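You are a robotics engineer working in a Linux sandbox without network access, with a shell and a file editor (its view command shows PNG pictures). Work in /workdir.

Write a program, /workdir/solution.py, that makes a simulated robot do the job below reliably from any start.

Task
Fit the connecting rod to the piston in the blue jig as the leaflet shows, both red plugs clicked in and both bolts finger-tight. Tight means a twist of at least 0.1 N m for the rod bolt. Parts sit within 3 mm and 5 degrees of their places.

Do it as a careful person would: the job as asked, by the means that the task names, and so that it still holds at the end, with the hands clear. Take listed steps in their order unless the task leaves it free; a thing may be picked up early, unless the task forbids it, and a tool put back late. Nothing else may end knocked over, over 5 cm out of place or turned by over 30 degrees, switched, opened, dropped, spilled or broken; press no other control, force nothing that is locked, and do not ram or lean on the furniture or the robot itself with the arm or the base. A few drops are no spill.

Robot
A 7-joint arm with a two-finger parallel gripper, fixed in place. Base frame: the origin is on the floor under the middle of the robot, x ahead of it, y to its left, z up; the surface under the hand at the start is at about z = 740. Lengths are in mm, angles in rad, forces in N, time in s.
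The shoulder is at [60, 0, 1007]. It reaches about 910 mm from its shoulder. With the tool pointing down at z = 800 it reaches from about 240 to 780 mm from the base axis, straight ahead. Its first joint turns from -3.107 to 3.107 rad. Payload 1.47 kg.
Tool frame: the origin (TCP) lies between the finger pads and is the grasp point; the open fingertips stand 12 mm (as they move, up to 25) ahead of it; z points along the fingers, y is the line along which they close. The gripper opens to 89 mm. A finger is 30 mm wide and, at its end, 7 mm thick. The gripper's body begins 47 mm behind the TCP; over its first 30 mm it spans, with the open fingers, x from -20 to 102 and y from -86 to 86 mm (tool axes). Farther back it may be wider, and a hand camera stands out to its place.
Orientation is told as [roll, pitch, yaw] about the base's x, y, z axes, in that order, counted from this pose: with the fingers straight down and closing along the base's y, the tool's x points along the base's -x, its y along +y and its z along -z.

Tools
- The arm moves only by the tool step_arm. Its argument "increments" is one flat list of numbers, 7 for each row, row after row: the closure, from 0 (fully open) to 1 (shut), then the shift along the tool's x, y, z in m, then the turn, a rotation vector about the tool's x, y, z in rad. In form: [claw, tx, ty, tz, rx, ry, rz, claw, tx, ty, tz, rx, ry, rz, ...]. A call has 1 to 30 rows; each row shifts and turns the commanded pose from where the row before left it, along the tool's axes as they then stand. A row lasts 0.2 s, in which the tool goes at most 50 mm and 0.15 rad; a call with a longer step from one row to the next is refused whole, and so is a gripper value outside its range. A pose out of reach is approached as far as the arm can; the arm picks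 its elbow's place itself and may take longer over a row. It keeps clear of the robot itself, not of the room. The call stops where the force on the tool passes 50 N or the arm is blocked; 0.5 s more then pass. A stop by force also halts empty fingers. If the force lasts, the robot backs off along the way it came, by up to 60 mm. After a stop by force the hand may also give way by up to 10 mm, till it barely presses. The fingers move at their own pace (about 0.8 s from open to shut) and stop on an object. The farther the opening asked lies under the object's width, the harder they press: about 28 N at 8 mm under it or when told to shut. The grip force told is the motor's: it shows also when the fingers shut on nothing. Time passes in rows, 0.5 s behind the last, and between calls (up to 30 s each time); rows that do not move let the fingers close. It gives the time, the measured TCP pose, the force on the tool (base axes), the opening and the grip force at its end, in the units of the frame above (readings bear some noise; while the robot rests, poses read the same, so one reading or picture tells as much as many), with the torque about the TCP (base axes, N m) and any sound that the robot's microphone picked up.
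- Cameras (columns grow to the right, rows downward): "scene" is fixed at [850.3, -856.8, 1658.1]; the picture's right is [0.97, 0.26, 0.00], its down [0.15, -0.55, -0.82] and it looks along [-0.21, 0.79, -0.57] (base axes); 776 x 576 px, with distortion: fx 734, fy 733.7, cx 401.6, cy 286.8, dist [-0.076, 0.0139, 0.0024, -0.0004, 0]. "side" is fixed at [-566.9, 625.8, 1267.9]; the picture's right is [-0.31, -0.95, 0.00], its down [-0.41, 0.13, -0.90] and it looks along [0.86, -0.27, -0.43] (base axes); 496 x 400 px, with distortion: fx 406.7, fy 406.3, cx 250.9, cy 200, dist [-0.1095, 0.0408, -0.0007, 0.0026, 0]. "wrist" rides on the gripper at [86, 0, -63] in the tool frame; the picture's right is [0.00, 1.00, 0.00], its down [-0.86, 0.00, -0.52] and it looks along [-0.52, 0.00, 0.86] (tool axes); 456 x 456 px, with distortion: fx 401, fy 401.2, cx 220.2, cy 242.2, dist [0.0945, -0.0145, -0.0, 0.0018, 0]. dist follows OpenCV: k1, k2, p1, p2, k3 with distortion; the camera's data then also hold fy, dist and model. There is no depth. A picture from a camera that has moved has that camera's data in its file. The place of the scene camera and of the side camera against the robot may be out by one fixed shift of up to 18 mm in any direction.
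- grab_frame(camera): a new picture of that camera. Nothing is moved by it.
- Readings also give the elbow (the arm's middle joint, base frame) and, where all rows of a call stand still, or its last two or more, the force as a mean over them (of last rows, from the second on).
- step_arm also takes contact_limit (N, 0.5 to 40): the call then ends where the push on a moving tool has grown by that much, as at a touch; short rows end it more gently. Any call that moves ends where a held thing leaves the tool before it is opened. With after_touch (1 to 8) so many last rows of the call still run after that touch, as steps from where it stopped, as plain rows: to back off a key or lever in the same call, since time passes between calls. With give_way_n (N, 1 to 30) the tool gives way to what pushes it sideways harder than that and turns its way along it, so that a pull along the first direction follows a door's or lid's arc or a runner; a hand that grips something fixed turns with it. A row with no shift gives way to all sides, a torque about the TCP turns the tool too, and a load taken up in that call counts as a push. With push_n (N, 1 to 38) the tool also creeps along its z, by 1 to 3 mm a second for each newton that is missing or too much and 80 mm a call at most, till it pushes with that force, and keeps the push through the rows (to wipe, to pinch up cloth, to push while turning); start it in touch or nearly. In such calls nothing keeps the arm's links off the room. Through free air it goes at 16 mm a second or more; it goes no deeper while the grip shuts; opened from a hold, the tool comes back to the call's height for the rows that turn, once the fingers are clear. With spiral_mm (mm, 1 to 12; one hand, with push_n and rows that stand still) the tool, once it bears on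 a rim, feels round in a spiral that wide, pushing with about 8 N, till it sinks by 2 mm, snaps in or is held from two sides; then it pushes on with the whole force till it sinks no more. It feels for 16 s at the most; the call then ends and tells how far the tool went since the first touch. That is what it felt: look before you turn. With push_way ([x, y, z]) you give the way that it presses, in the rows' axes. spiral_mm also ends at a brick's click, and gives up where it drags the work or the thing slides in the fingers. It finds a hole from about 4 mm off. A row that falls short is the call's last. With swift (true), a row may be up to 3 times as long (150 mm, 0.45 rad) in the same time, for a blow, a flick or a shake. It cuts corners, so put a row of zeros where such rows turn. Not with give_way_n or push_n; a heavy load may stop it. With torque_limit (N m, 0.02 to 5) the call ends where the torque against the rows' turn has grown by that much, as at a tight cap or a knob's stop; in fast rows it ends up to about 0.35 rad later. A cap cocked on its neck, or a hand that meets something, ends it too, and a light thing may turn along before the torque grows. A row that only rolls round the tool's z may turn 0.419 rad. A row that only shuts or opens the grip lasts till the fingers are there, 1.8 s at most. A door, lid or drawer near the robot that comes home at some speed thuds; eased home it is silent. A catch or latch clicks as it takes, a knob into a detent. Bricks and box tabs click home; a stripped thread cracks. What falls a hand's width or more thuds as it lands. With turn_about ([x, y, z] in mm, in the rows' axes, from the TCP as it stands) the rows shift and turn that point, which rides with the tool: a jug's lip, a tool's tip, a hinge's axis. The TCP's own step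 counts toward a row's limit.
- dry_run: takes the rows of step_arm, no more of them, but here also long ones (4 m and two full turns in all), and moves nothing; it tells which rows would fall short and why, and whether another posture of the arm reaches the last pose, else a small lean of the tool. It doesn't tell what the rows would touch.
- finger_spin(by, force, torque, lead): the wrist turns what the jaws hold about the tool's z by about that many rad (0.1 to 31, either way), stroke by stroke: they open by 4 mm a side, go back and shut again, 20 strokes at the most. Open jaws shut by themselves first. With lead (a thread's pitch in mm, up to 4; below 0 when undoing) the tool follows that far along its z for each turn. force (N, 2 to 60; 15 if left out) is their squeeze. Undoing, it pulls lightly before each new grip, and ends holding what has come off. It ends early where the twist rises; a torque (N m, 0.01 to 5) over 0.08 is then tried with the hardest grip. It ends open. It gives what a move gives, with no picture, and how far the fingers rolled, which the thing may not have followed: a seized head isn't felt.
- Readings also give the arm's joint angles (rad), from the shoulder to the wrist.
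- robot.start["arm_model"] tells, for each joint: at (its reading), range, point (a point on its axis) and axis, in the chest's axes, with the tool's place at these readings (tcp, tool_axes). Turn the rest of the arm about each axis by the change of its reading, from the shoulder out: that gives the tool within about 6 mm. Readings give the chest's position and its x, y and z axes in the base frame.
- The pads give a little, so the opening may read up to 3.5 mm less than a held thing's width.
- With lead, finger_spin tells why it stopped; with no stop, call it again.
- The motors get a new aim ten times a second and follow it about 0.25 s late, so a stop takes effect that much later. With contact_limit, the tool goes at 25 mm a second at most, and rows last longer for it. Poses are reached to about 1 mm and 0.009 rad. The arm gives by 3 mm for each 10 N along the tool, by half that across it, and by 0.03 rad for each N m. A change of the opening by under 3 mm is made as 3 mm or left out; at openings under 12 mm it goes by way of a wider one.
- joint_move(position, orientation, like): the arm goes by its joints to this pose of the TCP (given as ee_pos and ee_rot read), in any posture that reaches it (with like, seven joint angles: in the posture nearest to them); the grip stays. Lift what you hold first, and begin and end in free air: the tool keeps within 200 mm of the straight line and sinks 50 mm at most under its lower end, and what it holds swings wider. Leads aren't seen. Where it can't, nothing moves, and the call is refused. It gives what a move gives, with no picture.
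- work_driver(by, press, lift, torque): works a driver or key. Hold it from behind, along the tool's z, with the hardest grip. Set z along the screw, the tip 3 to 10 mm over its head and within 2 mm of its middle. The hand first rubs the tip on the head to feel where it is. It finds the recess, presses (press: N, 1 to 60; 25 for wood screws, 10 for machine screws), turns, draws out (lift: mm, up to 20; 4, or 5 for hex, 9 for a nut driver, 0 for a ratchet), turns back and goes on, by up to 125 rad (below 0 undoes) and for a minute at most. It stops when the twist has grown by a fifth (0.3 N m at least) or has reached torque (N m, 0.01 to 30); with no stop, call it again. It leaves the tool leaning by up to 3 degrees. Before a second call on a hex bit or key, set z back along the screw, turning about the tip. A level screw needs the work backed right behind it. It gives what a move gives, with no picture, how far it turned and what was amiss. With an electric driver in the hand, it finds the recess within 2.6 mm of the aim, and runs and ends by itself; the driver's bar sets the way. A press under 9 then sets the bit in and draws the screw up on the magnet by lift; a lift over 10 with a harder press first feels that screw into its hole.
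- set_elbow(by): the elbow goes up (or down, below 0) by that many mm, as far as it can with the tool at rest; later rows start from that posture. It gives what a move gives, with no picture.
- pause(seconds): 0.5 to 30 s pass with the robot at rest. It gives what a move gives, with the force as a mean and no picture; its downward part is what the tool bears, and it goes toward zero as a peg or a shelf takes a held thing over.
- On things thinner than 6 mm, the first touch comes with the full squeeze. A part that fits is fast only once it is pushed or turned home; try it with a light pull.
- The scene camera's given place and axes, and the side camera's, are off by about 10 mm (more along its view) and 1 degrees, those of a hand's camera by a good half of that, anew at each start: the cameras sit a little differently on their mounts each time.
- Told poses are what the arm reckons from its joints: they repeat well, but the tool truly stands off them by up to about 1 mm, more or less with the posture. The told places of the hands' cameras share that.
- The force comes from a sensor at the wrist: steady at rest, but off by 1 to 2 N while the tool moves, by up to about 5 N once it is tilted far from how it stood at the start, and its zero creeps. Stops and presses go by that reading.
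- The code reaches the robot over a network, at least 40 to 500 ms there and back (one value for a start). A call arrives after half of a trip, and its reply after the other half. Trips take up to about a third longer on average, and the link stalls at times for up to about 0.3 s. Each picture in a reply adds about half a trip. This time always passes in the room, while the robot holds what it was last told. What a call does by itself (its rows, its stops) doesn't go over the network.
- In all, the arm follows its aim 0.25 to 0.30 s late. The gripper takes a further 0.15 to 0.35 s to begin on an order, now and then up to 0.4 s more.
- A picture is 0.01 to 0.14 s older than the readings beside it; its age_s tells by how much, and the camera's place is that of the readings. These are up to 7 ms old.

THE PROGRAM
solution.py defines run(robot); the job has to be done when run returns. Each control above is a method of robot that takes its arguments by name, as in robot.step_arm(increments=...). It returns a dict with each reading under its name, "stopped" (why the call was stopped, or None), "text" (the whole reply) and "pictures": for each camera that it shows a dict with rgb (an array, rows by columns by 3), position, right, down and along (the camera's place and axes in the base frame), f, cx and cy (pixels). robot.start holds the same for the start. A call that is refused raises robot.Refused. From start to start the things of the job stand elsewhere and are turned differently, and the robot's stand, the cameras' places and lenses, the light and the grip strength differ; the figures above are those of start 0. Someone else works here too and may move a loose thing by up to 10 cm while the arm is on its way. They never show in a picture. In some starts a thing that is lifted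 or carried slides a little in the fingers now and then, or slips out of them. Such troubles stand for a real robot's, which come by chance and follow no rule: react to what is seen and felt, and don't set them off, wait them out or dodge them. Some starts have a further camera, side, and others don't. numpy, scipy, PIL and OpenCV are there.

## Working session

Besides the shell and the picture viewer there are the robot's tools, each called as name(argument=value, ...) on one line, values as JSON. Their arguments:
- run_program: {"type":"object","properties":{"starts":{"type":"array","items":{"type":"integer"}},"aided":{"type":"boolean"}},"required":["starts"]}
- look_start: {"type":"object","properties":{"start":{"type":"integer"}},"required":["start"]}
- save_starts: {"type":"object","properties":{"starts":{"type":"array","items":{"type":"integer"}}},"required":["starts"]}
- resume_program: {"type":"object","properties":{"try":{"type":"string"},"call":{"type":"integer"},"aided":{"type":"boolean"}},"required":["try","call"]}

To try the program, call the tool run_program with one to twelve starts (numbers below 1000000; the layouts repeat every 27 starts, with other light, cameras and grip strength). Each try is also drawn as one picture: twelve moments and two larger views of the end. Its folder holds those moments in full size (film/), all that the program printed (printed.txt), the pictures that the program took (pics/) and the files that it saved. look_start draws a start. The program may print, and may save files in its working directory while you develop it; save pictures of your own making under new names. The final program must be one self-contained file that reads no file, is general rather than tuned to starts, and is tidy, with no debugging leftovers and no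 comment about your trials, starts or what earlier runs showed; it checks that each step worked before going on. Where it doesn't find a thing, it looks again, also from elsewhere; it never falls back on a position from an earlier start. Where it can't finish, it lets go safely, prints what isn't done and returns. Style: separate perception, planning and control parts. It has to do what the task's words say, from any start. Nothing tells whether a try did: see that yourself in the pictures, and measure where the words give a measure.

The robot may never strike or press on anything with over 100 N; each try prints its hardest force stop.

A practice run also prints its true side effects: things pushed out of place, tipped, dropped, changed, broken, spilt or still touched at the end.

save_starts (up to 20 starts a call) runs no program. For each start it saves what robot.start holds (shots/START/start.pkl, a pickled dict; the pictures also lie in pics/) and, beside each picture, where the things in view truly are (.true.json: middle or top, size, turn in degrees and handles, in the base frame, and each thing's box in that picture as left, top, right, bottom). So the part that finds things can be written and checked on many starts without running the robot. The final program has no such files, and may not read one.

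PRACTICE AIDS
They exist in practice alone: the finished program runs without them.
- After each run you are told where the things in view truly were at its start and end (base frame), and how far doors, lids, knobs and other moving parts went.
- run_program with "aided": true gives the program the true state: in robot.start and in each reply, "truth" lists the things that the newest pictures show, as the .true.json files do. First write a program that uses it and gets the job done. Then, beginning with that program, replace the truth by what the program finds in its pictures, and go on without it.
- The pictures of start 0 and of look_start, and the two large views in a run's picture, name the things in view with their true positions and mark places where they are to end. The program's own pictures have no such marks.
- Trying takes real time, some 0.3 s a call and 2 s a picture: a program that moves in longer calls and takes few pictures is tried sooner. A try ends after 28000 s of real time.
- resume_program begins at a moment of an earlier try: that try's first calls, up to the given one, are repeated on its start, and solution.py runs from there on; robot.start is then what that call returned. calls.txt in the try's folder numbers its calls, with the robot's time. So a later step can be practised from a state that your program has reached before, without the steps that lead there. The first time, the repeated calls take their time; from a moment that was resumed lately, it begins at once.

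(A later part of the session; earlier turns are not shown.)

```bash
cd /workdir; cat src/c_models.py src/p5_seats.py src/p4c_transfer.py
```

```text
# ======================================================================================
# The things of the job
# ======================================================================================

BENCH_HEIGHT = 740.5
SPLIT_HEIGHT = 196.1      # of the rod's split face, when the rod hangs in the jig
STAND_HEIGHT = 168.0      # of the same face in the orange stand
PIN_HEIGHT = 60.8
PISTON_FLAT = 39.5
BOLT_SPAN = 36.5
CAP_BOSS = 23.9
BOARD_TOP = 8.0
WALL = 164.0
BENCH = np.array([[-880, -172], [620, 158]])
TINTS = {"grey": (0, 0), "wood": (0.22, -0.4), "copper": (0.35, -0.5), "orange": (0.62, -0.72), "red": (1.0, 0),
         "yellow": (0.17, -1.15), "blue": (-0.5, 0.42)}


def hanger(split):
    """The two pockets that carry the rod's ears, and the bar that joins them."""
    ledge, chamfer, top = split - 25.4, split - 18.9, split - 15.0
    pocket = [block((-18, 18), (30.2, 51.8), (split - 37.3, ledge)),
              prism([(46, ledge), (51.8, ledge), (51.8, top), (49, top), (46, chamfer)], -18, 18)]
    cheek = [(12.55, ledge), (18, ledge), (18, top), (15.5, top), (12.55, chamfer)]
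    pocket += [prism(cheek, 32.2, 45.8).at(spin(Z, np.pi / 2)), prism(cheek, -45.8, -32.2).at(spin(Z, -np.pi / 2))]
    return [block((-25.9, -18), (-51.8, 51.8), (split - 49.2, split - 34.3)),
            *pocket, *(solid.at(HALF_TURN) for solid in pocket)]


def cradle(T):
    """The posts on which a plug lies, its stem along x."""
    posts = [block((-19, -13), (-3, 3), (8, 19))]
    for side in (1, -1):
        posts += [block((1.2, 5.8), (14 * side, 17.5 * side), (8, 24.6)),
                  block((17.2, 22.9), (7.6 * side, 11.3 * side), (8, 26))]
    return [post.at(T) for post in posts]


def half_bearing(boss, inner=26.7, outer=33.9):
    """The arch that is both the cap and, upside down, the rod's big end."""
    rise = math.asin(boss / outer)
    return prism([(inner, 0), (45.5, 0), (45.5, boss), *arc(outer, rise, np.pi - rise, 10),
                  (-45.5, boss), (-45.5, 0), *arc(inner, np.pi, 0, 16)[:-1]], -12, 12)


def piston():
    flat = math.acos(PISTON_FLAT / 42.6)
    side = arc(42.6, flat - np.pi / 2, np.pi / 2 - flat, 12)
    waist = prism(side + [(-y, -z) for y, z in side], 42, 80).at(spin(Y, -np.pi / 2))
    solids = [lathe([(0, 11.5), (42.6, 11.5), (42.6, 42), (0, 42)], 32), tube(39.3, 42.6, 80, 88.2, 32)]
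    holes = [hole_mark((0, 0, PISTON_FLAT), 13.8, pose((0, 0, PIN_HEIGHT)) @ spin(Y, turned))
             for turned in (np.pi / 2, -np.pi / 2)]
    bored = Solid(waist.triangles, lambda p: np.maximum(waist.distance(p), 13.8 - np.hypot(p[:, 1], p[:, 2] - PIN_HEIGHT)))
    return Mesh(solids + [bored], holes)


JIG = Mesh([block((-69.4, 69.4), (-84.6, 84.6), (0, 11.5)), block((-25, 17.2), (52.6, 79.4), (11.5, 169.3)),
            tube(43, 50.1, 11.5, 27, 32), *hanger(SPLIT_HEIGHT)],
           [hole_mark((x, y, 13.7), 4.5) for x, y in grid((-58, 58), (-73, 73))], 3)
PISTON = piston()
STAND = Mesh([block((-44.5, 44.5), (-59.5, 79.7), (0, 10)), block((-25.5, 17.7), (53.1, 67.4), (10, 141)),
              *hanger(STAND_HEIGHT)], spacing=3)
WIDE_BOARD = Mesh([block((-85, 85), (-120, 120), (0, BOARD_TOP)), block((-70, 70), (85.5, 115.5), (8, 38)),
                   *(lathe([(0, 8), (3.6, 8), (3.6, 15), (0, 15)], 12).at(pose((x, 40, 0))) for x in (-35, 35)),
                   *(block((x - 2.9, x + 2.9), (y - 1.8, y + 1.8), (8, 19)) for x, y in grid((-10, 30), (-69, -101))),
                   *cradle(pose((0, -20, 0)))], [hole_mark((x, 100, 38), 4.5) for x in (-35, 35)], 3)
NARROW_BOARD = Mesh([block((-45, 45), (-120, 120), (0, BOARD_TOP)),
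                     *(block((-half, half), (y - 1.85, y + 1.85), (8, top))
                       for half, y, top in ((16, 97.6, 15), (16, 53.6, 15), (10, 4.5, 16.4), (10, -43.8, 16.4))),
                     *cradle(pose((0, -90, 0)) @ HALF_TURN)], spacing=3)
LEAFLET = Mesh([prism([(-96, 3), (-90, 0), (45, 262), (39, 265)], -210, 210), block((-210, 210), (-90, 97), (0, 3)),
                prism([(-88, 3), (86, 3), (-8, 160)], -126, 126)], spacing=6)
BENCH_TOP = Mesh([block(BENCH[:, 0], BENCH[:, 1], (-30, 0))], spacing=12)
ROOM = Mesh([block(BENCH[:, 0], BENCH[:, 1], (-60, 0)), block((-1500, 1500), (WALL, 400), (-60, 1200)),
             block((-1500, 1500), (130, 400), (425, 1200))], spacing=500)
LOW_THINGS = Mesh([block(BENCH[:, 0], BENCH[:, 1], (0, 62))], spacing=500)
LEFT_END = Mesh([block((-950, -340), (-172, 400), (0, 280))], spacing=500)
UNSEEN = Mesh([block((-950, 680), (-220, 400), (-60, 215)), block((-950, -290), (-220, 400), (0, 290)),
               block((-1500, 1500), (WALL - 35, 400), (0, 1200)), block((-1500, 1500), (95, 400), (415, 1200))],
              spacing=500)
PEDESTAL = Mesh([block((-160, 220), (-200, 240), (600, 740)), block((-260, 20), (60, 300), (1520, 1720)),
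                 lathe([(0, 740), (40, 740), (40, 1600), (0, 1600)]).at(pose((-120, 190, 0)))], spacing=500)
TRUNK = Mesh([lathe([(0, 740), (75, 740), (115, 940), (115, 1080), (0, 1080)]).at(pose((60, 0, 0)))], spacing=500)


class Grip:
    """A family of ways to hold a part, all with the jaws closing along the same line.

    The pads should cover `need` of the contact points; `toward` is the tool's way at no tilt.
    Slides and depths tell how far beside and past the anchor the fingertips may stand, and
    `margin` how far they have to keep off the part's wider pieces.
    """

    def __init__(self, width, across, toward, anchor, contacts, need, tilts, slides, depths,
                 cost=0.0, centring=0.01, margin=0.0):
        self.width, self.across, self.toward, self.anchor = width, across, toward, np.array(anchor, float)
        self.contacts, self.need, self.cost, self.centring, self.margin = contacts, need, cost, centring, margin
        self.tilts, self.slides, self.depths = rad(np.array(tilts, float)), slides, depths


class Kind:
    """A kind of loose part: its shape, the turns that leave it alike, its rests and its grips.

    A lathed part may be turned about its z at will; `rolls` are those of such turns that look different.
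    """

    def __init__(self, name, mesh, colour, rests, grips, lathed=False, reversible=False, rolls=(0,)):
        self.name, self.mesh, self.colour, self.grips, self.lathed = name, mesh, colour, grips, lathed
        self.rolls = [spin(Z, rad(roll)) for roll in rolls]
        self.rests = [shifted(T, -Z * apply(T, mesh.corners)[:, 2].min()) for T in rests]
        turns = [spin(Z, a) for a in np.arange(24) * np.pi / 12] if lathed else [np.eye(4), HALF_TURN]
        self.alike = np.array(turns + [T @ UPSIDE_DOWN for T in turns if reversible])
        self.skin = thinned(mesh.points, 5)

    def misfit(self, T, goal):
        """How far, in mm and rad, the part at T is from the goal."""
        D = inv(goal) @ T
        angles = [angle_between(D[:3, 2], S[:3, 2]) if self.lathed else gap(D, S)[1] for S in self.alike]
        return np.linalg.norm(apply(D, self.mesh.middle) - self.mesh.middle), min(angles)

    def lies(self):
        """The different ways to lie on a level top, with the middle over the origin."""
        found = []
        for rest, yaw in itertools.product(self.rests, span(0, 359, 15 if self.mesh.radius < 32 else 10)):
            T = spin(Z, rad(yaw)) @ rest
            if all(self.misfit(T, other)[1] > 0.05 for other in found):
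                found.append(shifted(T, -apply(T, self.mesh.middle) * [1, 1, 0]))
        return found


def on_axis(z0, z1):
    return grid([0], [0], np.arange(z0, z1 + 0.1))


def on_face(mesh, x, limit=46):
    points = grid([x], np.arange(-limit, limit + 1), np.arange(-35, 36))
    return points[mesh.distance(points, 1) < -0.2] * [0, 1, 1]


def span(start, stop, step):
    return np.arange(start, stop + step / 2, step)


def make_rod():
    shank = [(-9.3, -120), (9.3, -120), (13.8, -42), (20, -28), (-20, -28), (-13.8, -42)]
    mesh = Mesh([half_bearing(25.4).at(UPSIDE_DOWN), prism(shank, -7.7, 7.7),
                 tube(13.9, 18.2, -12, 12, 32).at(pose((0, 0, PIN_HEIGHT - SPLIT_HEIGHT)) @ Z_TO_X)],
                [hole_mark((0, y, 0), 6.2) for y in (-BOLT_SPAN, BOLT_SPAN)])
    grips = [Grip(24, X, -Z, (0, 0, -30), on_face(mesh, 11), 160, span(-40, 40, 10), span(-12, 12, 4),
                  span(0, 9, 1.5), centring=0.15),
             Grip(27.5, Y, -X, (0, 0, -62), grid(span(-6, 6, 2), [0], span(-75, -47, 2)), 60, span(-60, 30, 15),
                  span(-16, 16, 4), span(2, 14, 3), 2.5)]
    return Kind("rod", mesh, "grey", [Z_TO_X], grips)


def make_pin():
    grips = [Grip(27.4, Y, -X, (0, 0, 0), on_axis(-30, 30), 16, span(-50, 50, 10), span(0, 30, 5), span(4, 28, 4))]
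    return Kind("pin", Mesh([tube(7.5, 13.72, -32, 32, 32, 1.45)]), "grey", [Z_TO_X, np.eye(4)], grips, True, True)


def make_plug():
    profile = [(0, -20), (7, -20), (7.75, -19.2), (7.75, -2.6), (16.45, -2.6), (16.45, 0), (12.85, 0), (12.85, 6),
               (12.1, 6.8), (7.2, 6.8), (7.2, 23.5), (5.5, 26), (0, 26)]
    grips = [Grip(15.5, Y, -X, (0, 0, -11), on_axis(-19, -4), 13, [*span(-90, -15, 15), *span(-7, 35, 7)],
                  span(-20, 20, 2), span(3, 15, 3))]
    rests = [spin(Y, rad(69)), spin(Y, rad(116)), np.eye(4)]
    return Kind("plug", Mesh([lathe(profile, 32)], spacing=1.5), "red", rests, grips, True)


def make_sleeve():
    mesh = Mesh([tube(4.25, 6, -8, 8, 24, 0.6)], spacing=1.5)
    grips = [Grip(12, Y, -Z, (0, 0, 4), on_axis(-7, 7), 5, span(0, 90, 15), span(-18, 18, 3), span(1.5, 10.5, 1.5))]
    return Kind("sleeve", mesh, "grey", [np.eye(4), Z_TO_X], grips, True, True)


def make_shell():
    mesh = Mesh([prism(arc(26.4, 0, np.pi, 16) + arc(24.4, np.pi, 0, 16), -11.85, 11.85)])
    bow = np.array([(0, *p) for p in arc(25.4, 0, np.pi, 80)])
    tilts = [*span(-45, 45, 15), *span(135, 225, 15)]
    grips = [Grip(23.7, X, -Z, (0, 0, 25.4), bow, 14, tilts, span(-18, 18, 6), span(-1, 6, 1)),
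             Grip(52.8, Y, -Z, (0, 0, 4), grid(span(-11, 11, 1), [0], [4]), 10, span(-135, 135, 45), span(-16, 16, 4),
                  span(2, 14, 3), 1.0)]
    return Kind("shell", mesh, "copper", [np.eye(4), UPSIDE_DOWN, Z_TO_X], grips)


def make_core():
    profile = [(0, -16), (28, -16), (28, -13.7), (24.15, -13.7), (24.15, 13.7), (28, 13.7), (28, 16), (0, 16)]
    disc = np.array([(*p, 0) for p in grid(span(-27, 27, 3), span(-27, 27, 3)) if np.hypot(*p) < 27])
    grips = [Grip(32, Z, -X, (0, 0, 0), disc, 70, [0], [0], span(-12, 8, 4)),
             Grip(56, Y, -Z, (0, 0, 0), grid([0], [0], (-14.7, 14.7)), 2, span(0, 60, 15), span(-12, 12, 4),
                  span(0, 16, 4), 1.0)]
    return Kind("core", Mesh([lathe(profile, 32)]), "yellow", [Z_TO_X, np.eye(4)], grips, True, True)


def make_cap():
    mesh = Mesh([half_bearing(CAP_BOSS)], [hole_mark((0, y, CAP_BOSS), 4.4) for y in (-BOLT_SPAN, BOLT_SPAN)])
    grips = [Grip(24, X, -Z, (0, 0, 30), on_face(mesh, 11, 30), 70, span(-50, 50, 10), span(-12, 12, 3),
                  span(0, 9, 1.5))]
    return Kind("cap", mesh, "grey", [np.eye(4), Z_TO_X], grips)


def make_bolt():
    shank = [(0, -37), (2.8, -37), (3.6, -36.2), (3.6, 0), (8.3, 0), (8.3, 1.5), (0, 1.5)]
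    mesh = Mesh([lathe(shank, 20), lathe([(0, 1.5), (7.5, 1.5), (7.5, 12), (0, 12)], 6)], spacing=1.5)
    grips = [Grip(13.6, Y, -Z, (0, 0, 7.5), on_axis(3, 11), 6, span(0, 90, 15), span(-18, 18, 1.5), span(1.5, 7.5, 2),
                  margin=1.3),
             Grip(7.3, Y, -X, (0, 0, -17), on_axis(-36, -2), 20, span(-45, 45, 15), span(-6, 6, 3), span(3, 12, 1.5),
                  margin=1.3)]
    return Kind("bolt", mesh, "grey", [spin(Y, rad(82.6)), UPSIDE_DOWN], grips, True, rolls=(0, 20, 40))


ROD, PIN, PLUG, SLEEVE = make_rod(), make_pin(), make_plug(), make_sleeve()
SHELL, CORE, CAP, BOLT = make_shell(), make_core(), make_cap(), make_bolt()
STOCK = {ROD: 1, PIN: 1, PLUG: 2, SLEEVE: 2, SHELL: 2, CORE: 1, CAP: 1, BOLT: 2}


class Part(Body):
    """A part at a pose, with the share of its edges that pictures have borne out, and whether it lies on a top."""

    def __init__(self, kind, T, share=0.0, lying=False):
        super().__init__(kind.mesh, T)
        self.kind, self.share, self.lying, self.length = kind, share, lying, 0.0


def fingertip(opening):
    """How far the fingertips stand ahead of the TCP."""
    return math.sqrt(55 ** 2 - (opening / 2 - 9) ** 2) - 30


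FINGER = Mesh([prism([(0, -50), (22, -50), (12.5, -43), (12.5, -18), (7.2, -17), (7.2, 0), (0, 0)], -15.4, 15.4)])


def fingers(tool, opening):
    return [Body(FINGER, tool @ side @ pose((0, opening / 2, fingertip(opening)))) for side in (np.eye(4), HALF_TURN)]


def assembly(jig):
    """The seats of all parts in the leaflet's order, each with its name."""
    def at(x, y, z, turned=np.eye(4)):
        return jig @ pose((x, y, z)) @ turned

    def letting_go(gaps, cost_per_mm):
        return [(gap, spread, gap * cost_per_mm + extra) for gap in gaps for spread, extra in ((8, 0), (4, 0.4))]

    right, level_tool = jig[:3, 0], rad(92)
    holes = (("rear", BOLT_SPAN), ("front", -BOLT_SPAN))
    return {
        "rod": Seat(ROD, at(0, 0, SPLIT_HEIGHT), -Z, (155, 60), letting_go([0], 0)),
        "pin": Seat(PIN, at(0, 0, PIN_HEIGHT, Z_TO_X), right, [80], letting_go([27, 32, 37, 42], 0.04)),
        "right plug": Seat(PLUG, at(PISTON_FLAT, 0, PIN_HEIGHT, HALF_TURN @ Z_TO_X), -right, (31, 19),
                           letting_go([0], 0), level_tool),
        "left plug": Seat(PLUG, at(-PISTON_FLAT, 0, PIN_HEIGHT, Z_TO_X), right, [32], letting_go([0], 0), level_tool),
        **{f"{side} sleeve": Seat(SLEEVE, at(0, y, SPLIT_HEIGHT + 0.8), -Z, [24], letting_go([0, 1.5, 3], 0.2), level_tool)
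           for side, y in holes},
        "lower shell": Seat(SHELL, at(0, 0, SPLIT_HEIGHT, UPSIDE_DOWN), -Z, [42], letting_go([3, 4.5, 6, 7.5, 9], 0.2)),
        "core": Seat(CORE, at(0, 0, SPLIT_HEIGHT, Z_TO_X), -Z, [42], letting_go([0], 0)),
        "upper shell": Seat(SHELL, at(0, 0, SPLIT_HEIGHT), -Z, [40], letting_go([4.5, 6, 7.5, 9], 0.15)),
        "cap": Seat(CAP, at(0, 0, SPLIT_HEIGHT), -Z, [40], letting_go([0, 1.5, 3], 0.25)),
        **{f"{side} bolt": Seat(BOLT, at(0, y, SPLIT_HEIGHT + CAP_BOSS), -Z, [48], letting_go([8, 13, 18, 23], 0.03),
                                level_tool) for side, y in holes},
    }


def edge_on(point, tilt, opening):
    """The tool, tilted about y, with the fingertips' edge that is away from the camera on the point."""
    R = frame_from((math.sin(tilt), 0, -math.cos(tilt)), Y)
    return pose(point - R @ [-15.4 * bool(tilt), 0, fingertip(opening)], R)


def pin_pushes():
    """Poses, in the pin's frame, in which the fingertips push on its left end and fit into the piston's bore."""
    return Holds([inv(Z_TO_X) @ spin(X, rad(lean)) @ edge_on((-32, 0, -3), rad(35), 6) for lean in span(-75, 75, 15)], 6)


def shell_presses():
    """Poses, in the lower shell's frame, in which a fingertip bears on each of its ends."""
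    return Holds([UPSIDE_DOWN @ half @ edge_on((0, 0, 0), rad(tilt), 42) for tilt in (0, 15, 30)
                  for half in (np.eye(4), HALF_TURN)], 42)


def bolt_turns(space, seat):
    """Poses, in a bolt's frame, with the jaws round its head and room for the hand to turn either way."""
    holds = Holds([spin(Z, rad(yaw)) @ edge_on((0, 0, 7.8), 0, 13) for yaw in span(0, 345, 15)], 26)
    q, costs = space.postures(seat.T @ holds.T)
    room = np.min([space.of_bulk(seat.T @ holds.T @ spin(Z, by), 26.0, 30) for by in span(-1, 1, 0.25)], axis=0)
    return Holds(holds.T, 26, 0.05 * (30 - room) + 0.5 * np.abs(q[:, 6]))[np.isfinite(costs) & (room > 3) & (np.abs(q[:, 6]) < 2)]


def clear_spots(space, jig, radius):
    """Places on the bench, the roomiest first, where a part can be set down to take it anew."""
    places = grid(span(-300, 560, 20), span(BENCH[0, 1] + 45, BENCH[1, 1] - 70, 15), [0])
    spots, things = apply(jig, places), [body for body in space.bodies if body.mesh is not ROOM]

    def room_at(height, cap):
        return np.min([body.mesh.distance(apply(inv(body.T), spots + Z * height), cap) for body in things], axis=0)

    reach = np.linalg.norm((spots - space.kinematics.shoulder)[:, :2], axis=1)
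    merit = (room_at(15, 70) / 70 + np.minimum(room_at(130, 170), WALL - places[:, 1]) / 170 - np.abs(reach - 470) / 250
             + np.minimum(places[:, 1] - BENCH[0, 1], 80) / 120)
    merit[room_at(8, 80) < radius + 10] = -np.inf
    while np.isfinite(merit.max()):
        spot = spots[np.argmax(merit)]
        yield spot
        merit[np.linalg.norm(spots - spot, axis=1) < 90] = -np.inf


def stages(spot, kind, rests, all_round):
    """Seats that lay a part on the spot in each of the rests, turned every way that matters."""
    for rest, yaw in itertools.product(rests, span(0, 330, 30)):
        if all_round or not (yaw and kind.lathed and abs(rest[2, 2]) > 0.99):
            T = spin(Z, rad(yaw)) @ rest
            yield shifted(T, spot - [*apply(T, kind.mesh.middle)[:2], apply(T, kind.mesh.corners)[:, 2].min()])


class Transfer:
    """Plans how a part gets to its seat.

    A plan is the visit that picks the part up and the seat to bring it to: its own, or one on the bench
    from which it can be taken in a better way. The bolder the plan, the more the choice is left to chance.
    """

    REGRASP_COST, DEAD_END_COST = 1.5, 14.0

    def __init__(self, space, jig, part, seat, boldness):
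        self.space, self.jig, self.part, self.boldness, self.holds = space, jig, part, boldness, holds_of(part.kind)
        self.place = self._station(seat)
        self.to_place = self.holds.cost + self.place.least
        self.has_way_in = np.isfinite(self.to_place.min())

    def _station(self, seat):
        station = Station(self.space, seat, self.holds)
        station.cost += self.boldness * DICE.random((self.holds.family.max() + 1, len(station.alike)))[self.holds.family]
        return station

    def by_grips(self):
        """A plan with the grips that are known for the kind of part, or None."""
        kind, holds = self.part.kind, self.holds
        pick = self._station(Seat(kind, upright(self.part), runs=(165, 60, 14) if kind is ROD else (45, 14)))
        best, visits = cheapest([pick, self.place], holds.cost)
        plan, to_pick = visits and (visits[0], self.place.seat), holds.cost + pick.least
        if not np.isfinite(to_pick.min()) or best < self.REGRASP_COST + 0.5 * to_pick.min() + self.to_place.min():
            return plan
        if plan and kind is ROD:
            return plan
        first = Station(self.space, pick.seat, holds[holds.best_of_each_family(to_pick)])
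        return self._by_way_of_bench(first, kind.rests, best) or plan

    def anyhow(self):
        """A plan with any hold that gets the part out of a tight place, or None."""
        part, holds = self.part, rough_holds(self.space, self.part)
        if not len(holds):
            return None
        source = Seat(part.kind, part.T, runs=(45, 14, 5), options=[(0, 4, 0)], steepest=rad(100))
        return self._by_way_of_bench(Station(self.space, source, holds, AS_IT_IS), [pose(R=part.T[:3, :3])], np.inf,
                                     options=[(0, 4, 0), (3, 4, 1), (7, 4, 2)], steepest=rad(100))

    def _by_way_of_bench(self, first, rests, best, **manner):
        """A plan that costs less than best, with a hold of the first station and one of the rests; or None."""
        space, kind, plan = self.space, self.part.kind, None
        second = self.holds.best_of_each_family(self.to_place)
        for spot in itertools.islice(clear_spots(space, self.jig, kind.mesh.radius), 4):
            for T in stages(spot, kind, rests, first.alike is AS_IT_IS):
                there = Station(space, Seat(kind, T, **manner), first.holds, first.alike)
                if np.isfinite(there.least).any():
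                    onward = np.min(Station(space, Seat(kind, T), self.holds[second]).least + self.to_place[second])
                    dead_end = self.DEAD_END_COST + 3 * (abs(T[2, :3] @ self.part.T[2, :3]) > 0.9)
                    onward = self.REGRASP_COST + min(onward, dead_end) + self.boldness * DICE.random()
                    if onward + 0.5 * np.min(there.least + first.least + first.holds.cost) < best:
                        cost, visits = cheapest([first, there], first.holds.cost)
                        if onward + 0.5 * cost < best:
                            best, plan = onward + 0.5 * cost, (visits[0], there.seat)
            if best < self.to_place.min() + 6:
                break
        return plan
```

```bash
cd /workdir; cat src/d6_scene.py src/p4b_rough.py dev.py; cat x1.py
```

```text
def clamped(kind, in_hand, hold):
    """The hold once the jaws have shut on a part that stood at in_hand: they centre it and leave it only its swivel."""
    middle = apply(in_hand, kind.mesh.middle) * [1, 0, 1]
    R = turn(Y * rotvec((in_hand @ hold)[:3, :3])[1]) @ hold[:3, :3].T
    return inv(pose(middle - R @ kind.mesh.middle, R))


def between_pads(part, view, others, searching=False):
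    """The part as the view shows it, if it can only have slid or swivelled between the pads."""
    axes, in_hand = view.tool[:3, :3], apply(inv(view.tool) @ part.T, part.mesh.points)
    beyond = np.hypot(np.maximum(np.abs(in_hand[:, 0]) - 14, 0), np.maximum(in_hand[:, 2] - fingertip(view.opening) + 1, 0))
    pivot = np.average(part.mesh.points, axis=0, weights=np.exp(-beyond))
    moves = grid((-5, 0, 5), [0], (-5, 0, 5), [0], (-0.4, 0, 0.4), [0]) if searching else np.zeros((1, 6))
    starts = [stepped(part.T, np.kron(np.eye(2), axes) @ move, pivot) for move in moves]
    return best_fit(part.kind, starts, [view], others, spread([0.6, 0.3, 0.6, 0.004, 0.04, 0.004], axes), pivot=pivot)


def seated(seat, views, others):
    """The part in or over its seat as the views show it; in doubt, it is taken to be in."""
    within = best_fit(seat.kind, [seat.T], views, others, spread([0.4, 0.4, 0.4, 0.01, 0.01, 0.01]), (4, 2, 2))
    anyhow = best_fit(seat.kind, [seat.short(rise) for rise in (0, 3, 6, 10)], views, others, spread([2, 2, 3, 0.1, 0.1, 0.1]))
    return within if within.share > 0.92 * anyhow.share else anyhow


def common_shift(bodies, view, others):
    """The small shift of all the bodies that lays their edges best on those of the view."""
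    outlines = [Outline(view, body, [*(other for other in others if other is not body), *view.fingers])
                for body in bodies]
    rows = [(outline.pull, *outline.search(4), outline.weights) for outline in outlines]
    return settle(*map(np.concatenate, zip(*rows)), np.eye(3) / 0.5 ** 2, np.zeros(3), 4)[0]


class Scene:
    """What is known of the bench: the jig, the fixtures, the loose parts and, by their seats, the fitted ones."""

    def __init__(self, jig):
        self.jig, self.white = jig, np.zeros(2)
        self.jig_body, self.piston = Body(JIG, jig), Body(PISTON, jig)
        self.fixtures, self.loose, self.fitted = {}, [], {}

    def bodies(self, *without):
        known = [self.jig_body, self.piston, *self.fixtures.values(), *self.loose, *self.fitted.values()]
        return [body for body in known if body not in without]

    def obstacles(self, *without):
        unseen = [] if "leaflet" in self.fixtures else [Body(LEFT_END, self.jig)]
        return [*self.bodies(*without), *unseen, Body(ROOM, self.jig)]

    def lacking(self):
        known = collections.Counter(part.kind for part in [*self.loose, *self.fitted.values()])
        return collections.Counter(STOCK) - known

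    def chart_fixtures(self, views):
        self.white, found = find_fixtures(self.jig, views)
        self.fixtures.update(found)
        if "stand" in self.fixtures and self.lacking()[ROD]:
            self.loose.append(Part(ROD, self.fixtures["stand"].T @ pose((0, 0, STAND_HEIGHT))))

    def confirm(self, part, views):
        """Fits a loose part to the views, or forgets it if they don't show it; tells which."""
        found = measured(part, views, self.bodies(part), self.jig[2, 3])
        if found.share < convincing(part.kind):
            self.loose.remove(part)
            return False
        part.T, part.share, part.lying = found.T, found.share, found.lying
        return True

    def review(self, views):
        """Brings the loose parts up to date with the views; gives the spots that stay unexplained."""
        for part in [part for part in self.loose if part.kind is not ROD]:
            near = nearest_views(views, part.middle, self.bodies(part), 5)
            if len(near) > 1:
                self.confirm(part, near)
        flat = [self.jig_body, Body(BENCH_TOP, self.jig), *(b for b in self.fixtures.values() if b.mesh is not LEAFLET)]
        lacking = {kind: count for kind, count in self.lacking().items() if kind is not ROD}
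        found, doubts = find_parts(Chart(self.jig), views, self.white, self.bodies(*flat), flat, lacking)
        self.loose += found
        return doubts

    def candidates(self, seat):
        """The loose parts that could fill the seat: the surest first, and of these the one that is turned most like it."""
        parts = sorted((part for part in self.loose if part.kind is seat.kind), key=lambda part: -part.share)
        wanted = STOCK[seat.kind] - sum(part.kind is seat.kind for part in self.fitted.values())
        return sorted(parts[:wanted], key=lambda part: seat.kind.misfit(part.T, seat.T)[1]) + parts[wanted:]


def shortfall(value, least):
    return np.maximum(least - value, 0)


def random_tools(point, scatter, count=24000):
    """Tool poses that point downward in any way, with the fingertips about the point."""
    ways = DICE.normal(size=(count, 3))
    ways[:, 2] = -np.abs(ways[:, 2]) - 0.25 * np.hypot(ways[:, 0], ways[:, 1])
    z, y = unit(ways), unit(np.cross(ways, DICE.normal(size=(count, 3))))
    poses = np.tile(np.eye(4), (count, 1, 1))
    poses[:, :3, :3] = np.stack([np.cross(y, z), y, z], 2)
    offsets = DICE.uniform(-1, 1, (count, 3)) * scatter * np.where(DICE.random((count, 1)) < 0.5, [1, 0, 1], 1)
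    poses[:, :3, 3] = point + np.einsum("nij,nj->ni", poses[:, :3, :3], offsets - 20 * Z)
    return poses


def climb(space, poses, judge, rounds=60):
    """Tool poses without a fault, found by bettering the given ones at random; judge gives faults and costs."""
    kinematics = space.kinematics

    def rate(poses, q, reached):
        faults, costs = judge(poses)
        beyond = shortfall(q, kinematics.low + kinematics.ABOVE_LOW + 0.05) + shortfall(
            -q, kinematics.BELOW_HIGH + 0.05 - kinematics.high)
        room = space.of_arm(q, 15)
        faults = faults + 0.3 * shortfall(room, 4) + 30 * beyond.sum(1) + 50 * ~reached
        return faults, 3 * (faults > 0) + faults + 0.3 * (costs + kinematics.strain(q) + 0.03 * (15 - room))

    poses = poses[kinematics.in_reach(poses)]
    if len(poses) < 100:
        return poses[:0]
    poses = poses[np.argsort(np.concatenate([judge(some)[0] for some in np.array_split(poses, 10)]))[:1500]]
    q, reached = kinematics.solve(poses)
    faults, scores = rate(poses, q, reached)
    for keep, size in zip(np.geomspace(400, 50, rounds).astype(int), np.geomspace(1, 0.15, rounds)):
        best, brood = np.argsort(scores)[:keep], 1200 // keep
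        poses, q, faults, scores = poses[best], q[best], faults[best], scores[best]
        parents = np.repeat(np.arange(len(best)), brood)
        steps = DICE.normal(size=(len(parents), 6)) * size * DICE.uniform(0.2, 1.3, (len(parents), 1))
        tried = poses[parents]
        tried[:, :3, 3] += 20 * tried[:, :3, 2] + steps[:, :3] * [4, 4, 1.5]
        tried[:, :3, :3] = turn(0.13 * steps[:, 3:]) @ tried[:, :3, :3]
        tried[:, :3, 3] -= 20 * tried[:, :3, 2]
        tried_q, reached = kinematics.refine(tried, q[parents], 8)
        tried_faults, tried_scores = rate(tried, tried_q, reached)
        child = np.argmin(tried_scores.reshape(-1, brood), axis=1) + np.arange(len(best)) * brood
        better = tried_scores[child] < scores
        for old, new in ((poses, tried), (q, tried_q), (faults, tried_faults), (scores, tried_scores)):
            old[better] = new[child[better]]
    order = np.argsort(scores)
    return poses[order[faults[order] == 0]]


def crowding(space, poses, openings, with_bulk=True):
    """Faults and costs of the hand's nearness to things, each pose with its own opening."""
    faults, costs = np.zeros(len(poses)), np.zeros(len(poses))
    for opening in np.unique(openings):
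        index = np.flatnonzero(openings == opening)
        room = space.of_blades(poses[index], float(opening), 2.5)
        faults[index] += shortfall(room, 0.7)
        costs[index] += 0.4 * (2.5 - room)
        for balls in bulk(float(opening)) if with_bulk else ():
            room = balls.clearance(poses[index], space.bodies, 8)
            faults[index] += 0.5 * shortfall(room, 2.6)
            costs[index] += 0.03 * (8 - room) ** 2
    return faults, costs


def pinch(space, part, poses):
    """How jaws at the poses would close on the part: faults, costs, the width held and the opening needed."""
    points = apply(part.T, thinned(part.mesh.points, part.mesh.radius / 14)).astype(np.float32)
    axes, origins = poses[:, :3, :3].astype(np.float32), poses[:, None, :3, 3].astype(np.float32)
    x, y, z = np.moveaxis((points - origins) @ axes, 2, 0)
    tips = np.array([fingertip(min(2 * half + 4, 88)) for half in np.abs(y).max(1)], np.float32)[:, None]
    inside = np.minimum(np.minimum(15 - np.abs(x), tips - z), z - tips + 40)
    faults, ends, middles, spreads = np.zeros(len(poses)), [], [], 0
    for side in (y, -y):
        firm = side - np.maximum(2.5 - inside, 0)
        outmost = firm.max(1, keepdims=True)
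        ends.append(np.max(side - 10 * np.maximum(-1.5 - inside, 0), axis=1))
        faults += shortfall(outmost[:, 0], ends[-1] - 0.3) + shortfall(inside.max(1), 3.5)
        weights = np.exp((firm - outmost) / 0.5)
        weights /= weights.sum(1, keepdims=True)
        middles.append(np.stack([np.sum(weights * x, 1), np.sum(weights * z, 1)], 1))
        spreads += np.sqrt(np.sum(weights * ((x - middles[-1][:, :1]) ** 2 + (z - middles[-1][:, 1:]) ** 2), 1))
    width, opening = np.clip(ends[0] + ends[1], 1, 88), 2 * np.maximum(*ends) + 4
    skew = np.maximum(np.linalg.norm(middles[0] - middles[1], axis=1) - 0.7 * spreads, 0) / width
    middle = np.einsum("ni,nij->nj", part.middle - poses[:, :3, 3], poses[:, :3, :3])
    lever = np.linalg.norm(middle[:, ::2] - (middles[0] + middles[1]) / 2, axis=1)
    centred = np.tile(shifted(part.T, 2 * Z), (len(poses), 1, 1))
    centred[:, :3, 3] += poses[:, :3, 1] * (ends[1] - ends[0])[:, None] / 2
    faults += shortfall(load_of(part.kind, np.eye(4)).clearance(centred, space.bodies, 1), -1)
    faults += shortfall(5, centred[:, 2, 3] - part.T[2, 3]) + 10 * shortfall(0.7, skew)
    faults += 0.3 * shortfall(86, opening) + 0.3 * shortfall(width, 5)
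    costs = 2.5 * skew + 8 * shortfall(0.3, skew) + 0.03 * lever + 0.04 * np.abs(ends[0] - ends[1]) + 0.15 * shortfall(spreads, 6)
    return faults, costs, 4 * np.floor(width / 4), np.clip(4 * np.ceil(opening / 4), 12, 88)


def rough_holds(space, part):
    """Holds that take the part from where it lies in any way at all."""
    beside = Space(space.kinematics, [*space.bodies, part])

    def judge(poses):
        faults, costs, widths, openings = pinch(space, part, poses)
        (f1, c1), (f2, c2) = crowding(beside, poses, openings), crowding(space, poses, widths, False)
        return faults + f1 + f2, costs + c1 + c2 + 1.2 * (1 + poses[:, 2, 2])

    poses = climb(space, random_tools(part.middle, [15, 38, 5]), judge)
    if not len(poses):
        return ()
    _, costs, _, openings = pinch(space, part, poses)
    return Holds(inv(part.T) @ poses, openings - 4, costs, np.arange(len(poses)))


def roomier_shifts(space, part):
    """Level shifts, the best first, along which the part can slide to where it is easier to take."""
    kind, holds = part.kind, holds_of(part.kind)
    tools = (upright(part) @ kind.alike @ holds.T[:, None]).reshape(-1, 4, 4)
    tools = DICE.permutation(tools[(tools[:, 2, 2] < -0.4) & (tools[:, 2, 3] > part.middle[2])])[:4000]
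    tools = tools[np.isfinite(space.postures(tools)[1])]
    hand, skin, opening = bulk(24.0), load_of(kind, np.eye(4)), float(np.median(holds.width)) + 5

    def ease(by):
        there = shifted(tools, by)
        rooms = [3 * space.of_blades(there, opening, 5), *(balls.clearance(there, space.bodies, 15) for balls in hand)]
        return np.mean(np.sort(np.min(rooms, axis=0))[-5:])

    found, now = [], ease(0 * Z) if len(tools) else np.inf
    for bearing, length in grid(span(0, 345, 15), (15, 30, 55, 90)):
        by = length * level(rad(bearing))
        path = shifted(np.tile(part.T, (12, 1, 1)), np.linspace(by / 12, 1.1 * by, 12) + 2 * Z)
        if skin.clearance(path, space.bodies, 1).min() > -0.5 and len(tools):
            found.append((ease(by) - now, by))
    return [by for gain, by in sorted(found, key=lambda pair: -pair[0]) if gain > 1.5]


def plan_shove(space, part):
    """A straight move of a fingertip that pushes the part to a roomier place, or None.

    It is given as the tool's pose and posture at the start, the jaws' opening and the shift.
    """
    skin, tried = apply(part.T, thinned(part.mesh.points, part.mesh.radius / 8)), []

    def bite(poses, opening):
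        local = (skin - poses[:, None, :3, 3]) @ poses[:, :3, :3]
        local[..., 1] = np.abs(local[..., 1]) - opening / 2
        return -FINGER.distance(local - fingertip(opening) * Z, 12).min(1)

    def judge(poses, by, opening):
        way, openings = unit(by), np.full(len(poses), opening)
        faults, costs = np.mean([crowding(space, shifted(poses, run), openings) for run in (0 * way, 17 * way)], 0)
        onward = sum(crowding(space, shifted(poses, share * by), openings)[0] for share in (0.5, 1))
        bites = np.min([bite(shifted(poses, 9 * way + aside * np.cross(way, Z)), opening) for aside in (-3, 3)], 0)
        faults = 2 * faults + shortfall(-bite(poses, opening), 2) + shortfall(bites, 2.3)
        return faults, costs - bites + np.sqrt(onward)

    for by in roomier_shifts(space, part):
        if len(tried) < 5 and all(angle_between(by, other) > rad(25) for other in tried):
            tried.append(by)
            for opening in (0.0, 88.0):
                starts = random_tools(part.middle - 10 * unit(by), [15, 3 + 0.6 * opening, 8], 10000)
                poses = climb(space, starts, functools.partial(judge, by=by, opening=opening), 40)[:10]
                for run, T, q, cost in ((run, *start) for run in np.arange(np.linalg.norm(by) + 3, 14, -3)
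                                        for start in zip(poses, *space.postures(poses))):
                    if np.isfinite(cost) and space.line(q, T, shifted(T, run * unit(by)), opening) is not None:
                        return T, q, opening, run * unit(by)
    return None




# ---- development only ----
import pickle,json,time,traceback,sys
LOG=open('log.txt','w'); SHOTS=[]; G={'J':np.eye(4),'calls':0,'clock':0,'depth':0}; START={}; T00=time.time()
np.set_printoptions(precision=2,suppress=True,linewidth=170)
def L(*a): print('  '*G['depth']+' '.join(map(str,a)),file=LOG,flush=True)
def rel(J,T):
    D=inv(J)@T; return '%s r%s'%(D[:3,3].round(1),np.degrees(rotvec(D[:3,:3])).round(1))
def at(p): return apply(inv(G['J']),p).round(1)
def desc(T):
    D=inv(G['J'])@T; return '%s tilt %.0f lean %.0f cam %.0f'%(D[:3,3].round(1),np.degrees(np.arccos(np.clip(-D[2,2],-1,1))),np.degrees(np.arcsin(D[2,1])),np.degrees(heading(D[:3,0])))
def pdesc(p): return '%s %s %s %.2f'%(p.kind.name,at(p.T[:3,3]),'lying' if p.lying else 'z%s'%(G['J'][:3,:3].T@p.T[:3,2]).round(2),p.share)
def wrap(owner,name,after=None,before=None,nest=False):
    f=getattr(owner,name) if owner else globals()[name]
    def g(*a,**k):
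        pre=before(*a,**k) if before else None
        G['depth']+=nest; t=time.process_time()
        try: r=f(*a,**k)
        finally: G['depth']-=nest
        G['dt']=time.process_time()-t
        if after: after(r,pre,*a,**k)
        return r
    setattr(owner,name,g) if owner else globals().__setitem__(name,g)
def shot(v,_,arm,mount):
    f=sys._getframe(2); tag=[]
    while f and len(tag)<2:
        if f.f_code.co_name not in('picture','<listcomp>','g','tour','close_look'): tag.append(f.f_code.co_name)
        f=f.f_back
    v.tag='%d %s'%(len(SHOTS),' '.join(tag)); v.n=len(SHOTS)
    SHOTS.append(dict(jpg=cv2.imencode('.png',v.rgb)[1],lens=dict(f=v.focal[0],fy=v.focal[1],cx=v.centre[0],cy=v.centre[1],dist=v.dist,position=v.told[:3,3],right=v.told[:3,0],down=v.told[:3,1],along=v.told[:3,2]),tag=v.tag,tool=v.tool,opening=v.opening,mount=mount,truth=G.get('truth'),call=G['calls'],
        bodies=[(next(k for k,m in MESHES.items() if m is b.mesh),b.T) for b in G['lookout'].scene.bodies()] if G.get('lookout') and G['lookout'].scene else [], load=G.get('handler') and G['handler'].load and (G['handler'].load.kind.name,G['handler'].load.hold)))
MESHES={'jig':JIG,'piston':PISTON,'stand':STAND,'wide':WIDE_BOARD,'narrow':NARROW_BOARD,'leaflet':LEAFLET,**{k.name:k.mesh for k in STOCK}}
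def N(): return '[c%d p%d]'%(G['calls'],len(SHOTS)-1)
def st(a): return '%s F%s op %.1f %s'%(at(a.T[:3,3]),(a.force@G['J'][:3,:3]).round(1),a.opening,(a.stopped or '').split(': ')[-1][:45])
wrap(Arm,'picture',shot)
def noted(r,_,a,reply):
    G['clock']=reply.get('clock',0)
    for l in reply.get('text','').split('\n'):
        if l.startswith('heard'): L('***',l,N())
wrap(Arm,'_note',noted)
wrap(Arm,'slide',lambda r,_,a,goal,step,touch: r or L('touch',touch,st(a),'to go %.1f'%gap(a.T,goal)[0],N()))
wrap(Arm,'feel_in',lambda r,p,a,way,f,s: L('spiral',f,s,'moved',((a.T[:3,3]-p)@G['J'][:3,:3]).round(1),st(a),N()),lambda a,*k:a.T[:3,3])
wrap(Arm,'screw',lambda r,_,a,*k: L('screw',r,G.get('rolled'),st(a),N()))
wrap(Arm,'true_up',lambda r,p,a: (p[0]>.8 or p[1]>.012) and L('true_up %.1f %.3f -> %.1f %.3f'%(*p,*gap(a.T,a.aim))),lambda a:gap(a.T,a.aim))
wrap(Router,'route',lambda r,_,*a: (r is None or G['dt']>1.5) and L('route',''.join('L' if l[2] else 'J' for l in r) if r else None,'%.0fs'%G['dt']))
wrap(Lookout,'__init__',lambda r,_,s,a: G.update(lookout=s)); wrap(Handler,'__init__',lambda r,_,s,*a: G.update(handler=s))
wrap(Scene,'__init__',lambda r,_,s,jig: G.update(J=jig))
wrap(None,'calibrated',lambda r,_,m,j,V,*a: L('cal',rel(j,r[1]),'mount',rel(np.eye(4),r[0]),len(V)))
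wrap(Scene,'chart_fixtures',lambda r,_,s,V: L('fixtures',*['%s %s'%(k,at(b.T[:3,3]).round()[:2]) for k,b in s.fixtures.items()],'%.0fs'%G['dt']))
wrap(Scene,'review',lambda r,p,s,V: L('review',len(V),'new:','; '.join(pdesc(x) for x in s.loose if x not in p),'doubts',[at(x).round()[:2].tolist() for x in r],'lacking',[k.name for k in s.lacking()],'%.0fs'%G['dt'],N()),lambda s,V:list(s.loose),True)
wrap(Scene,'confirm',lambda r,p,s,part,V: L('confirm',r,pdesc(part),'by %.1f mm %.1f deg'%tuple(np.array(part.kind.misfit(p,part.T))*[1,57.3]),N()),lambda s,part,V:part.T)
wrap(Lookout,'search',None,lambda s,k,around=None: L('search',k.name,None if around is None else at(around)),True)
for n_ in('by_grips','anyhow'): wrap(Transfer,n_,lambda r,_,t,n_=n_: L('plan' if n_=='by_grips' else 'ROUGH',r and (desc(r[0].tool),'w %.1f op %.0f'%(r[0].width,r[0].opening),'' if r[1] is t.place.seat else 'STAGE %s'%at(r[1].T[:3,3])),'%.0fs'%G['dt']))
wrap(None,'plan_shove',lambda r,*a: L('SHOVE',r and (desc(r[0]),r[2],(r[3]@G['J'][:3,:2]).round()),'%.0fs'%G['dt']))
wrap(Handler,'pick',lambda r,p,h,part,V,v: L('picked op %.1f refit %.1f mm %.1f deg'%(h.arm.opening,*np.array(part.kind.misfit(inv(v.hold),inv(h.load.hold)))*[1,57.3]),N()),lambda h,part,*a:part.T)
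wrap(Handler,'carry',lambda v,_,h,seat: L('carried',desc(v.tool),'gap',v.gap,'op',v.opening,N()))
wrap(None,'between_pads',lambda r,_,part,view,*a: L('pads %.2f'%r.share,(drift(inv(view.tool)@r.T,inv(view.tool)@part.T,part.mesh.middle)*[1,1,1,57.3,57.3,57.3]).round(1)[::2][:2],'%.1f deg'%(57.3*drift(inv(view.tool)@r.T,inv(view.tool)@part.T,part.mesh.middle)[4]),TR(part.kind,r.middle),'p%d'%view.n))
wrap(None,'common_shift',lambda r,*a: L('jig seen',(r@G['J'][:3,:3]).round(1)))
wrap(Handler,'advance',lambda r,_,h,*a: L('advanced short %.1f'%r,st(h.arm),N()))
wrap(Handler,'leave',lambda r,_,h,*a: L('left',st(h.arm),N()))
wrap(Handler,'recover',None,lambda h: h.load and L('recover',st(h.arm),N()))
wrap(None,'seated',lambda r,_,seat,*a: L('check %.2f'%r.share,rel(pose(seat.T[:3,3],G['J'][:3,:3]),pose(r.T[:3,3],r.T[:3,:3]@seat.T[:3,:3].T@G['J'][:3,:3])),TR(seat.kind,r.middle),N()))
NAMES={ROD:'connecting rod',CAP:'rod bearing cap',PIN:'gudgeon pin',SHELL:'bearing shell',CORE:'yellow transit core',SLEEVE:'dowel sleeve',PLUG:'red pin plug',BOLT:'rod bolt'}
def TR(kind,p):
    c=[t for t in G.get('truth') or [] if t['name']==NAMES[kind]]
    if not c: return ''
    t=min(c,key=lambda t:np.linalg.norm(t['centre']-p)); return 'true %s tilt %s'%(((t['centre']-p)@G['J'][:3,:3]).round(0),t.get('tilt'))
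def FINAL():
    s=G['lookout'].scene
    if s and G.get('seen'): L('FINAL',*['%s %s/%s;'%(n,((t['centre']-p.middle)@G['J'][:3,:3]).round(0).astype(int),t.get('tilt')) for n,p in s.fitted.items() for t in sorted([t for t in G['seen'].get(NAMES[p.kind],[])],key=lambda t:np.linalg.norm(t['centre']-p.middle))[:1] if p.kind in(SHELL,CORE,PIN)])
def fitting(j,name,seat,b):
    G['depth']=0; L('==',name,b,N(),'clock %.0f real %.0f cpu %.0f'%(G['clock'],time.time()-T00,time.process_time()))
    pickle.dump(dict(state=snapshot(j)),open('state_%d.pkl'%G['calls'],'wb'))
def snapshot(j):
    s=j.scene; P=lambda p:(p.kind.name,p.T,p.share,p.lying)
    return dict(jig=s.jig,white=s.white,mount=j.lookout.mount,fixtures={k:b.T for k,b in s.fixtures.items()},loose=[P(p) for p in s.loose],fitted={k:P(p) for k,p in s.fitted.items()},to_do=list(j.to_do),aim=j.arm.aim,asked=j.arm.asked,start=START)
wrap(Job,'fit',None,fitting,True)
def setback(r,_,s,*a):
    L('!!!',*a,N()); G['fails']=G.get('fails',0)+1
    if 'is to be seen' in a[0] or G['fails']>14: raise SystemError('dev stop')
wrap(Setback,'__init__',setback)
_run=run
def run(robot):
    START.update({k:v for k,v in robot.start.items() if k!='pictures'}); G['truth']=robot.start.get('truth')
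    def spy(f):
        def g(**k):
            G['calls']+=1; r=f(**k); G['truth']=r.get('truth',G['truth']); G['rolled']=r.get('fingers rolled')
            for n in {t['name'] for t in r.get('truth') or []}: G.setdefault('seen',{})[n]=[t for t in r['truth'] if t['name']==n]
            return r
        return g
    for n in('step_arm','joint_move','grab_frame','finger_spin'): setattr(robot,n,spy(getattr(robot,n)))
    try:
        if 'RESUME' not in globals(): _run(robot)
        else:
            S=pickle.load(open(RESUME,'rb'))['state']; START.update(S['start']); K={k.name:k for k in STOCK}; G['calls']=int(RESUME.split('_')[-1][:-4])
            r=robot.pause(seconds=.5); robot.start={**S['start'],**r,'pictures':robot.grab_frame(camera='wrist')['pictures']}
            def P(n,*a): return Part(K[n],*a)
            arm=Arm(robot); arm.aim,arm.asked=(S['aim'],S['asked']) if gap(arm.T,S['aim'])[0]<4 else (arm.T,arm.opening); lo=Lookout(arm); lo.mount=S['mount']; lo.camera.T=lo.camera.told@lo.mount; s=lo.scene=Scene(S['jig']); s.white=S['white']
            s.fixtures={k:Body(MESHES[k.split()[0]],T) for k,T in S['fixtures'].items()}; s.loose=[P(*p) for p in S['loose']]; s.fitted={k:P(*p) for k,p in S['fitted'].items()}
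            job=Job(arm,lo); job.to_do={k:v for k,v in job.to_do.items() if k in S['to_do'][:STEPS]}; globals().get('experiment',lambda j:0)(job); job.work(); job.withdraw(); print('left',list(job.to_do))
    except SystemError: print('dev stop')
    except Exception: L(traceback.format_exc()); raise
    finally:
        G['depth']=0; FINAL(); L('end',N(),'clock %.0f real %.0f cpu %.0f'%(G['clock'],time.time()-T00,time.process_time()))
        pickle.dump(dict(shots=SHOTS,start=START,jig=G['J'],mount=G['lookout'].mount),open('shots.pkl','wb'))
def tilts(job,tag):
    job.lookout.picture()
    o=sorted((round(t['centre'][2]-740),t['tilt'],at(np.array(t['centre'])).round()[:2].tolist()) for t in G['truth'] if t['name'] in('bearing shell','yellow transit core','rod bolt') and t['centre'][2]>900)
    L('>>>',tag,o,'clock %.0f real %.0f'%(G['clock'],time.time()-T00))
def experiment(job):
    arm,h=job.arm,job.handler; name='rear bolt'; seat=job.to_do[name]
    visit=job.reach_for(name,Seat(BOLT,seat.T,-Z,[35],[(0,0,0)]),bolt_turns(h.space(),seat),0)
    h.advance(visit,-Z,0,5); arm.set_jaws(0); arm.shift(Z*12,1,5); arm.rest(2); L('lifted',st(arm)); arm.set_jaws(24); arm.slide(visit.tool,2,5)
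    tilts(job,'start'); home=visit.tool; q0=arm.q[6]; L('q7',q0)
    def roll(a,rate,**k):
        n=math.ceil(abs(a)/rate); arm._step([[0,0,0,0,0,a/n]]*n,**k)
    def own(sign,rate,**k):
        arm.set_jaws(24); roll(-sign*2.1-(arm.q[6]-0)*S7,0.41)
        for i in range(5):
            if i: roll(-sign*4.2,0.41)
            arm.set_jaws(11); a=st(arm); roll(sign*4.2,rate,**k); L('  stroke',a,'|',st(arm),arm.q.round(2)); arm.set_jaws(24)
        roll(-sign*2.1+q0*S7,0.41); arm.aim=arm.T; arm.slide(home,2,8)
    a=arm.q[6]; roll(.2,.2); S7=np.sign(arm.q[6]-a); roll(-.2,.2); L('S7',S7)
    for rep in range(2):
        for sign in(1,-1): own(sign,0.3); tilts(job,'own %d'%sign)
    for rep in range(2):
        arm._note(arm.robot.finger_spin(by=20,force=4,lead=0.05,torque=0.15)); L('spin',G['rolled'],st(arm)); arm.aim,arm.asked=arm.T,arm.opening; arm.set_jaws(24); arm.slide(home,2,8); tilts(job,'spin4')
        own(-1,0.2,give_way_n=2); tilts(job,'own give -1')
    job.to_do={}
```

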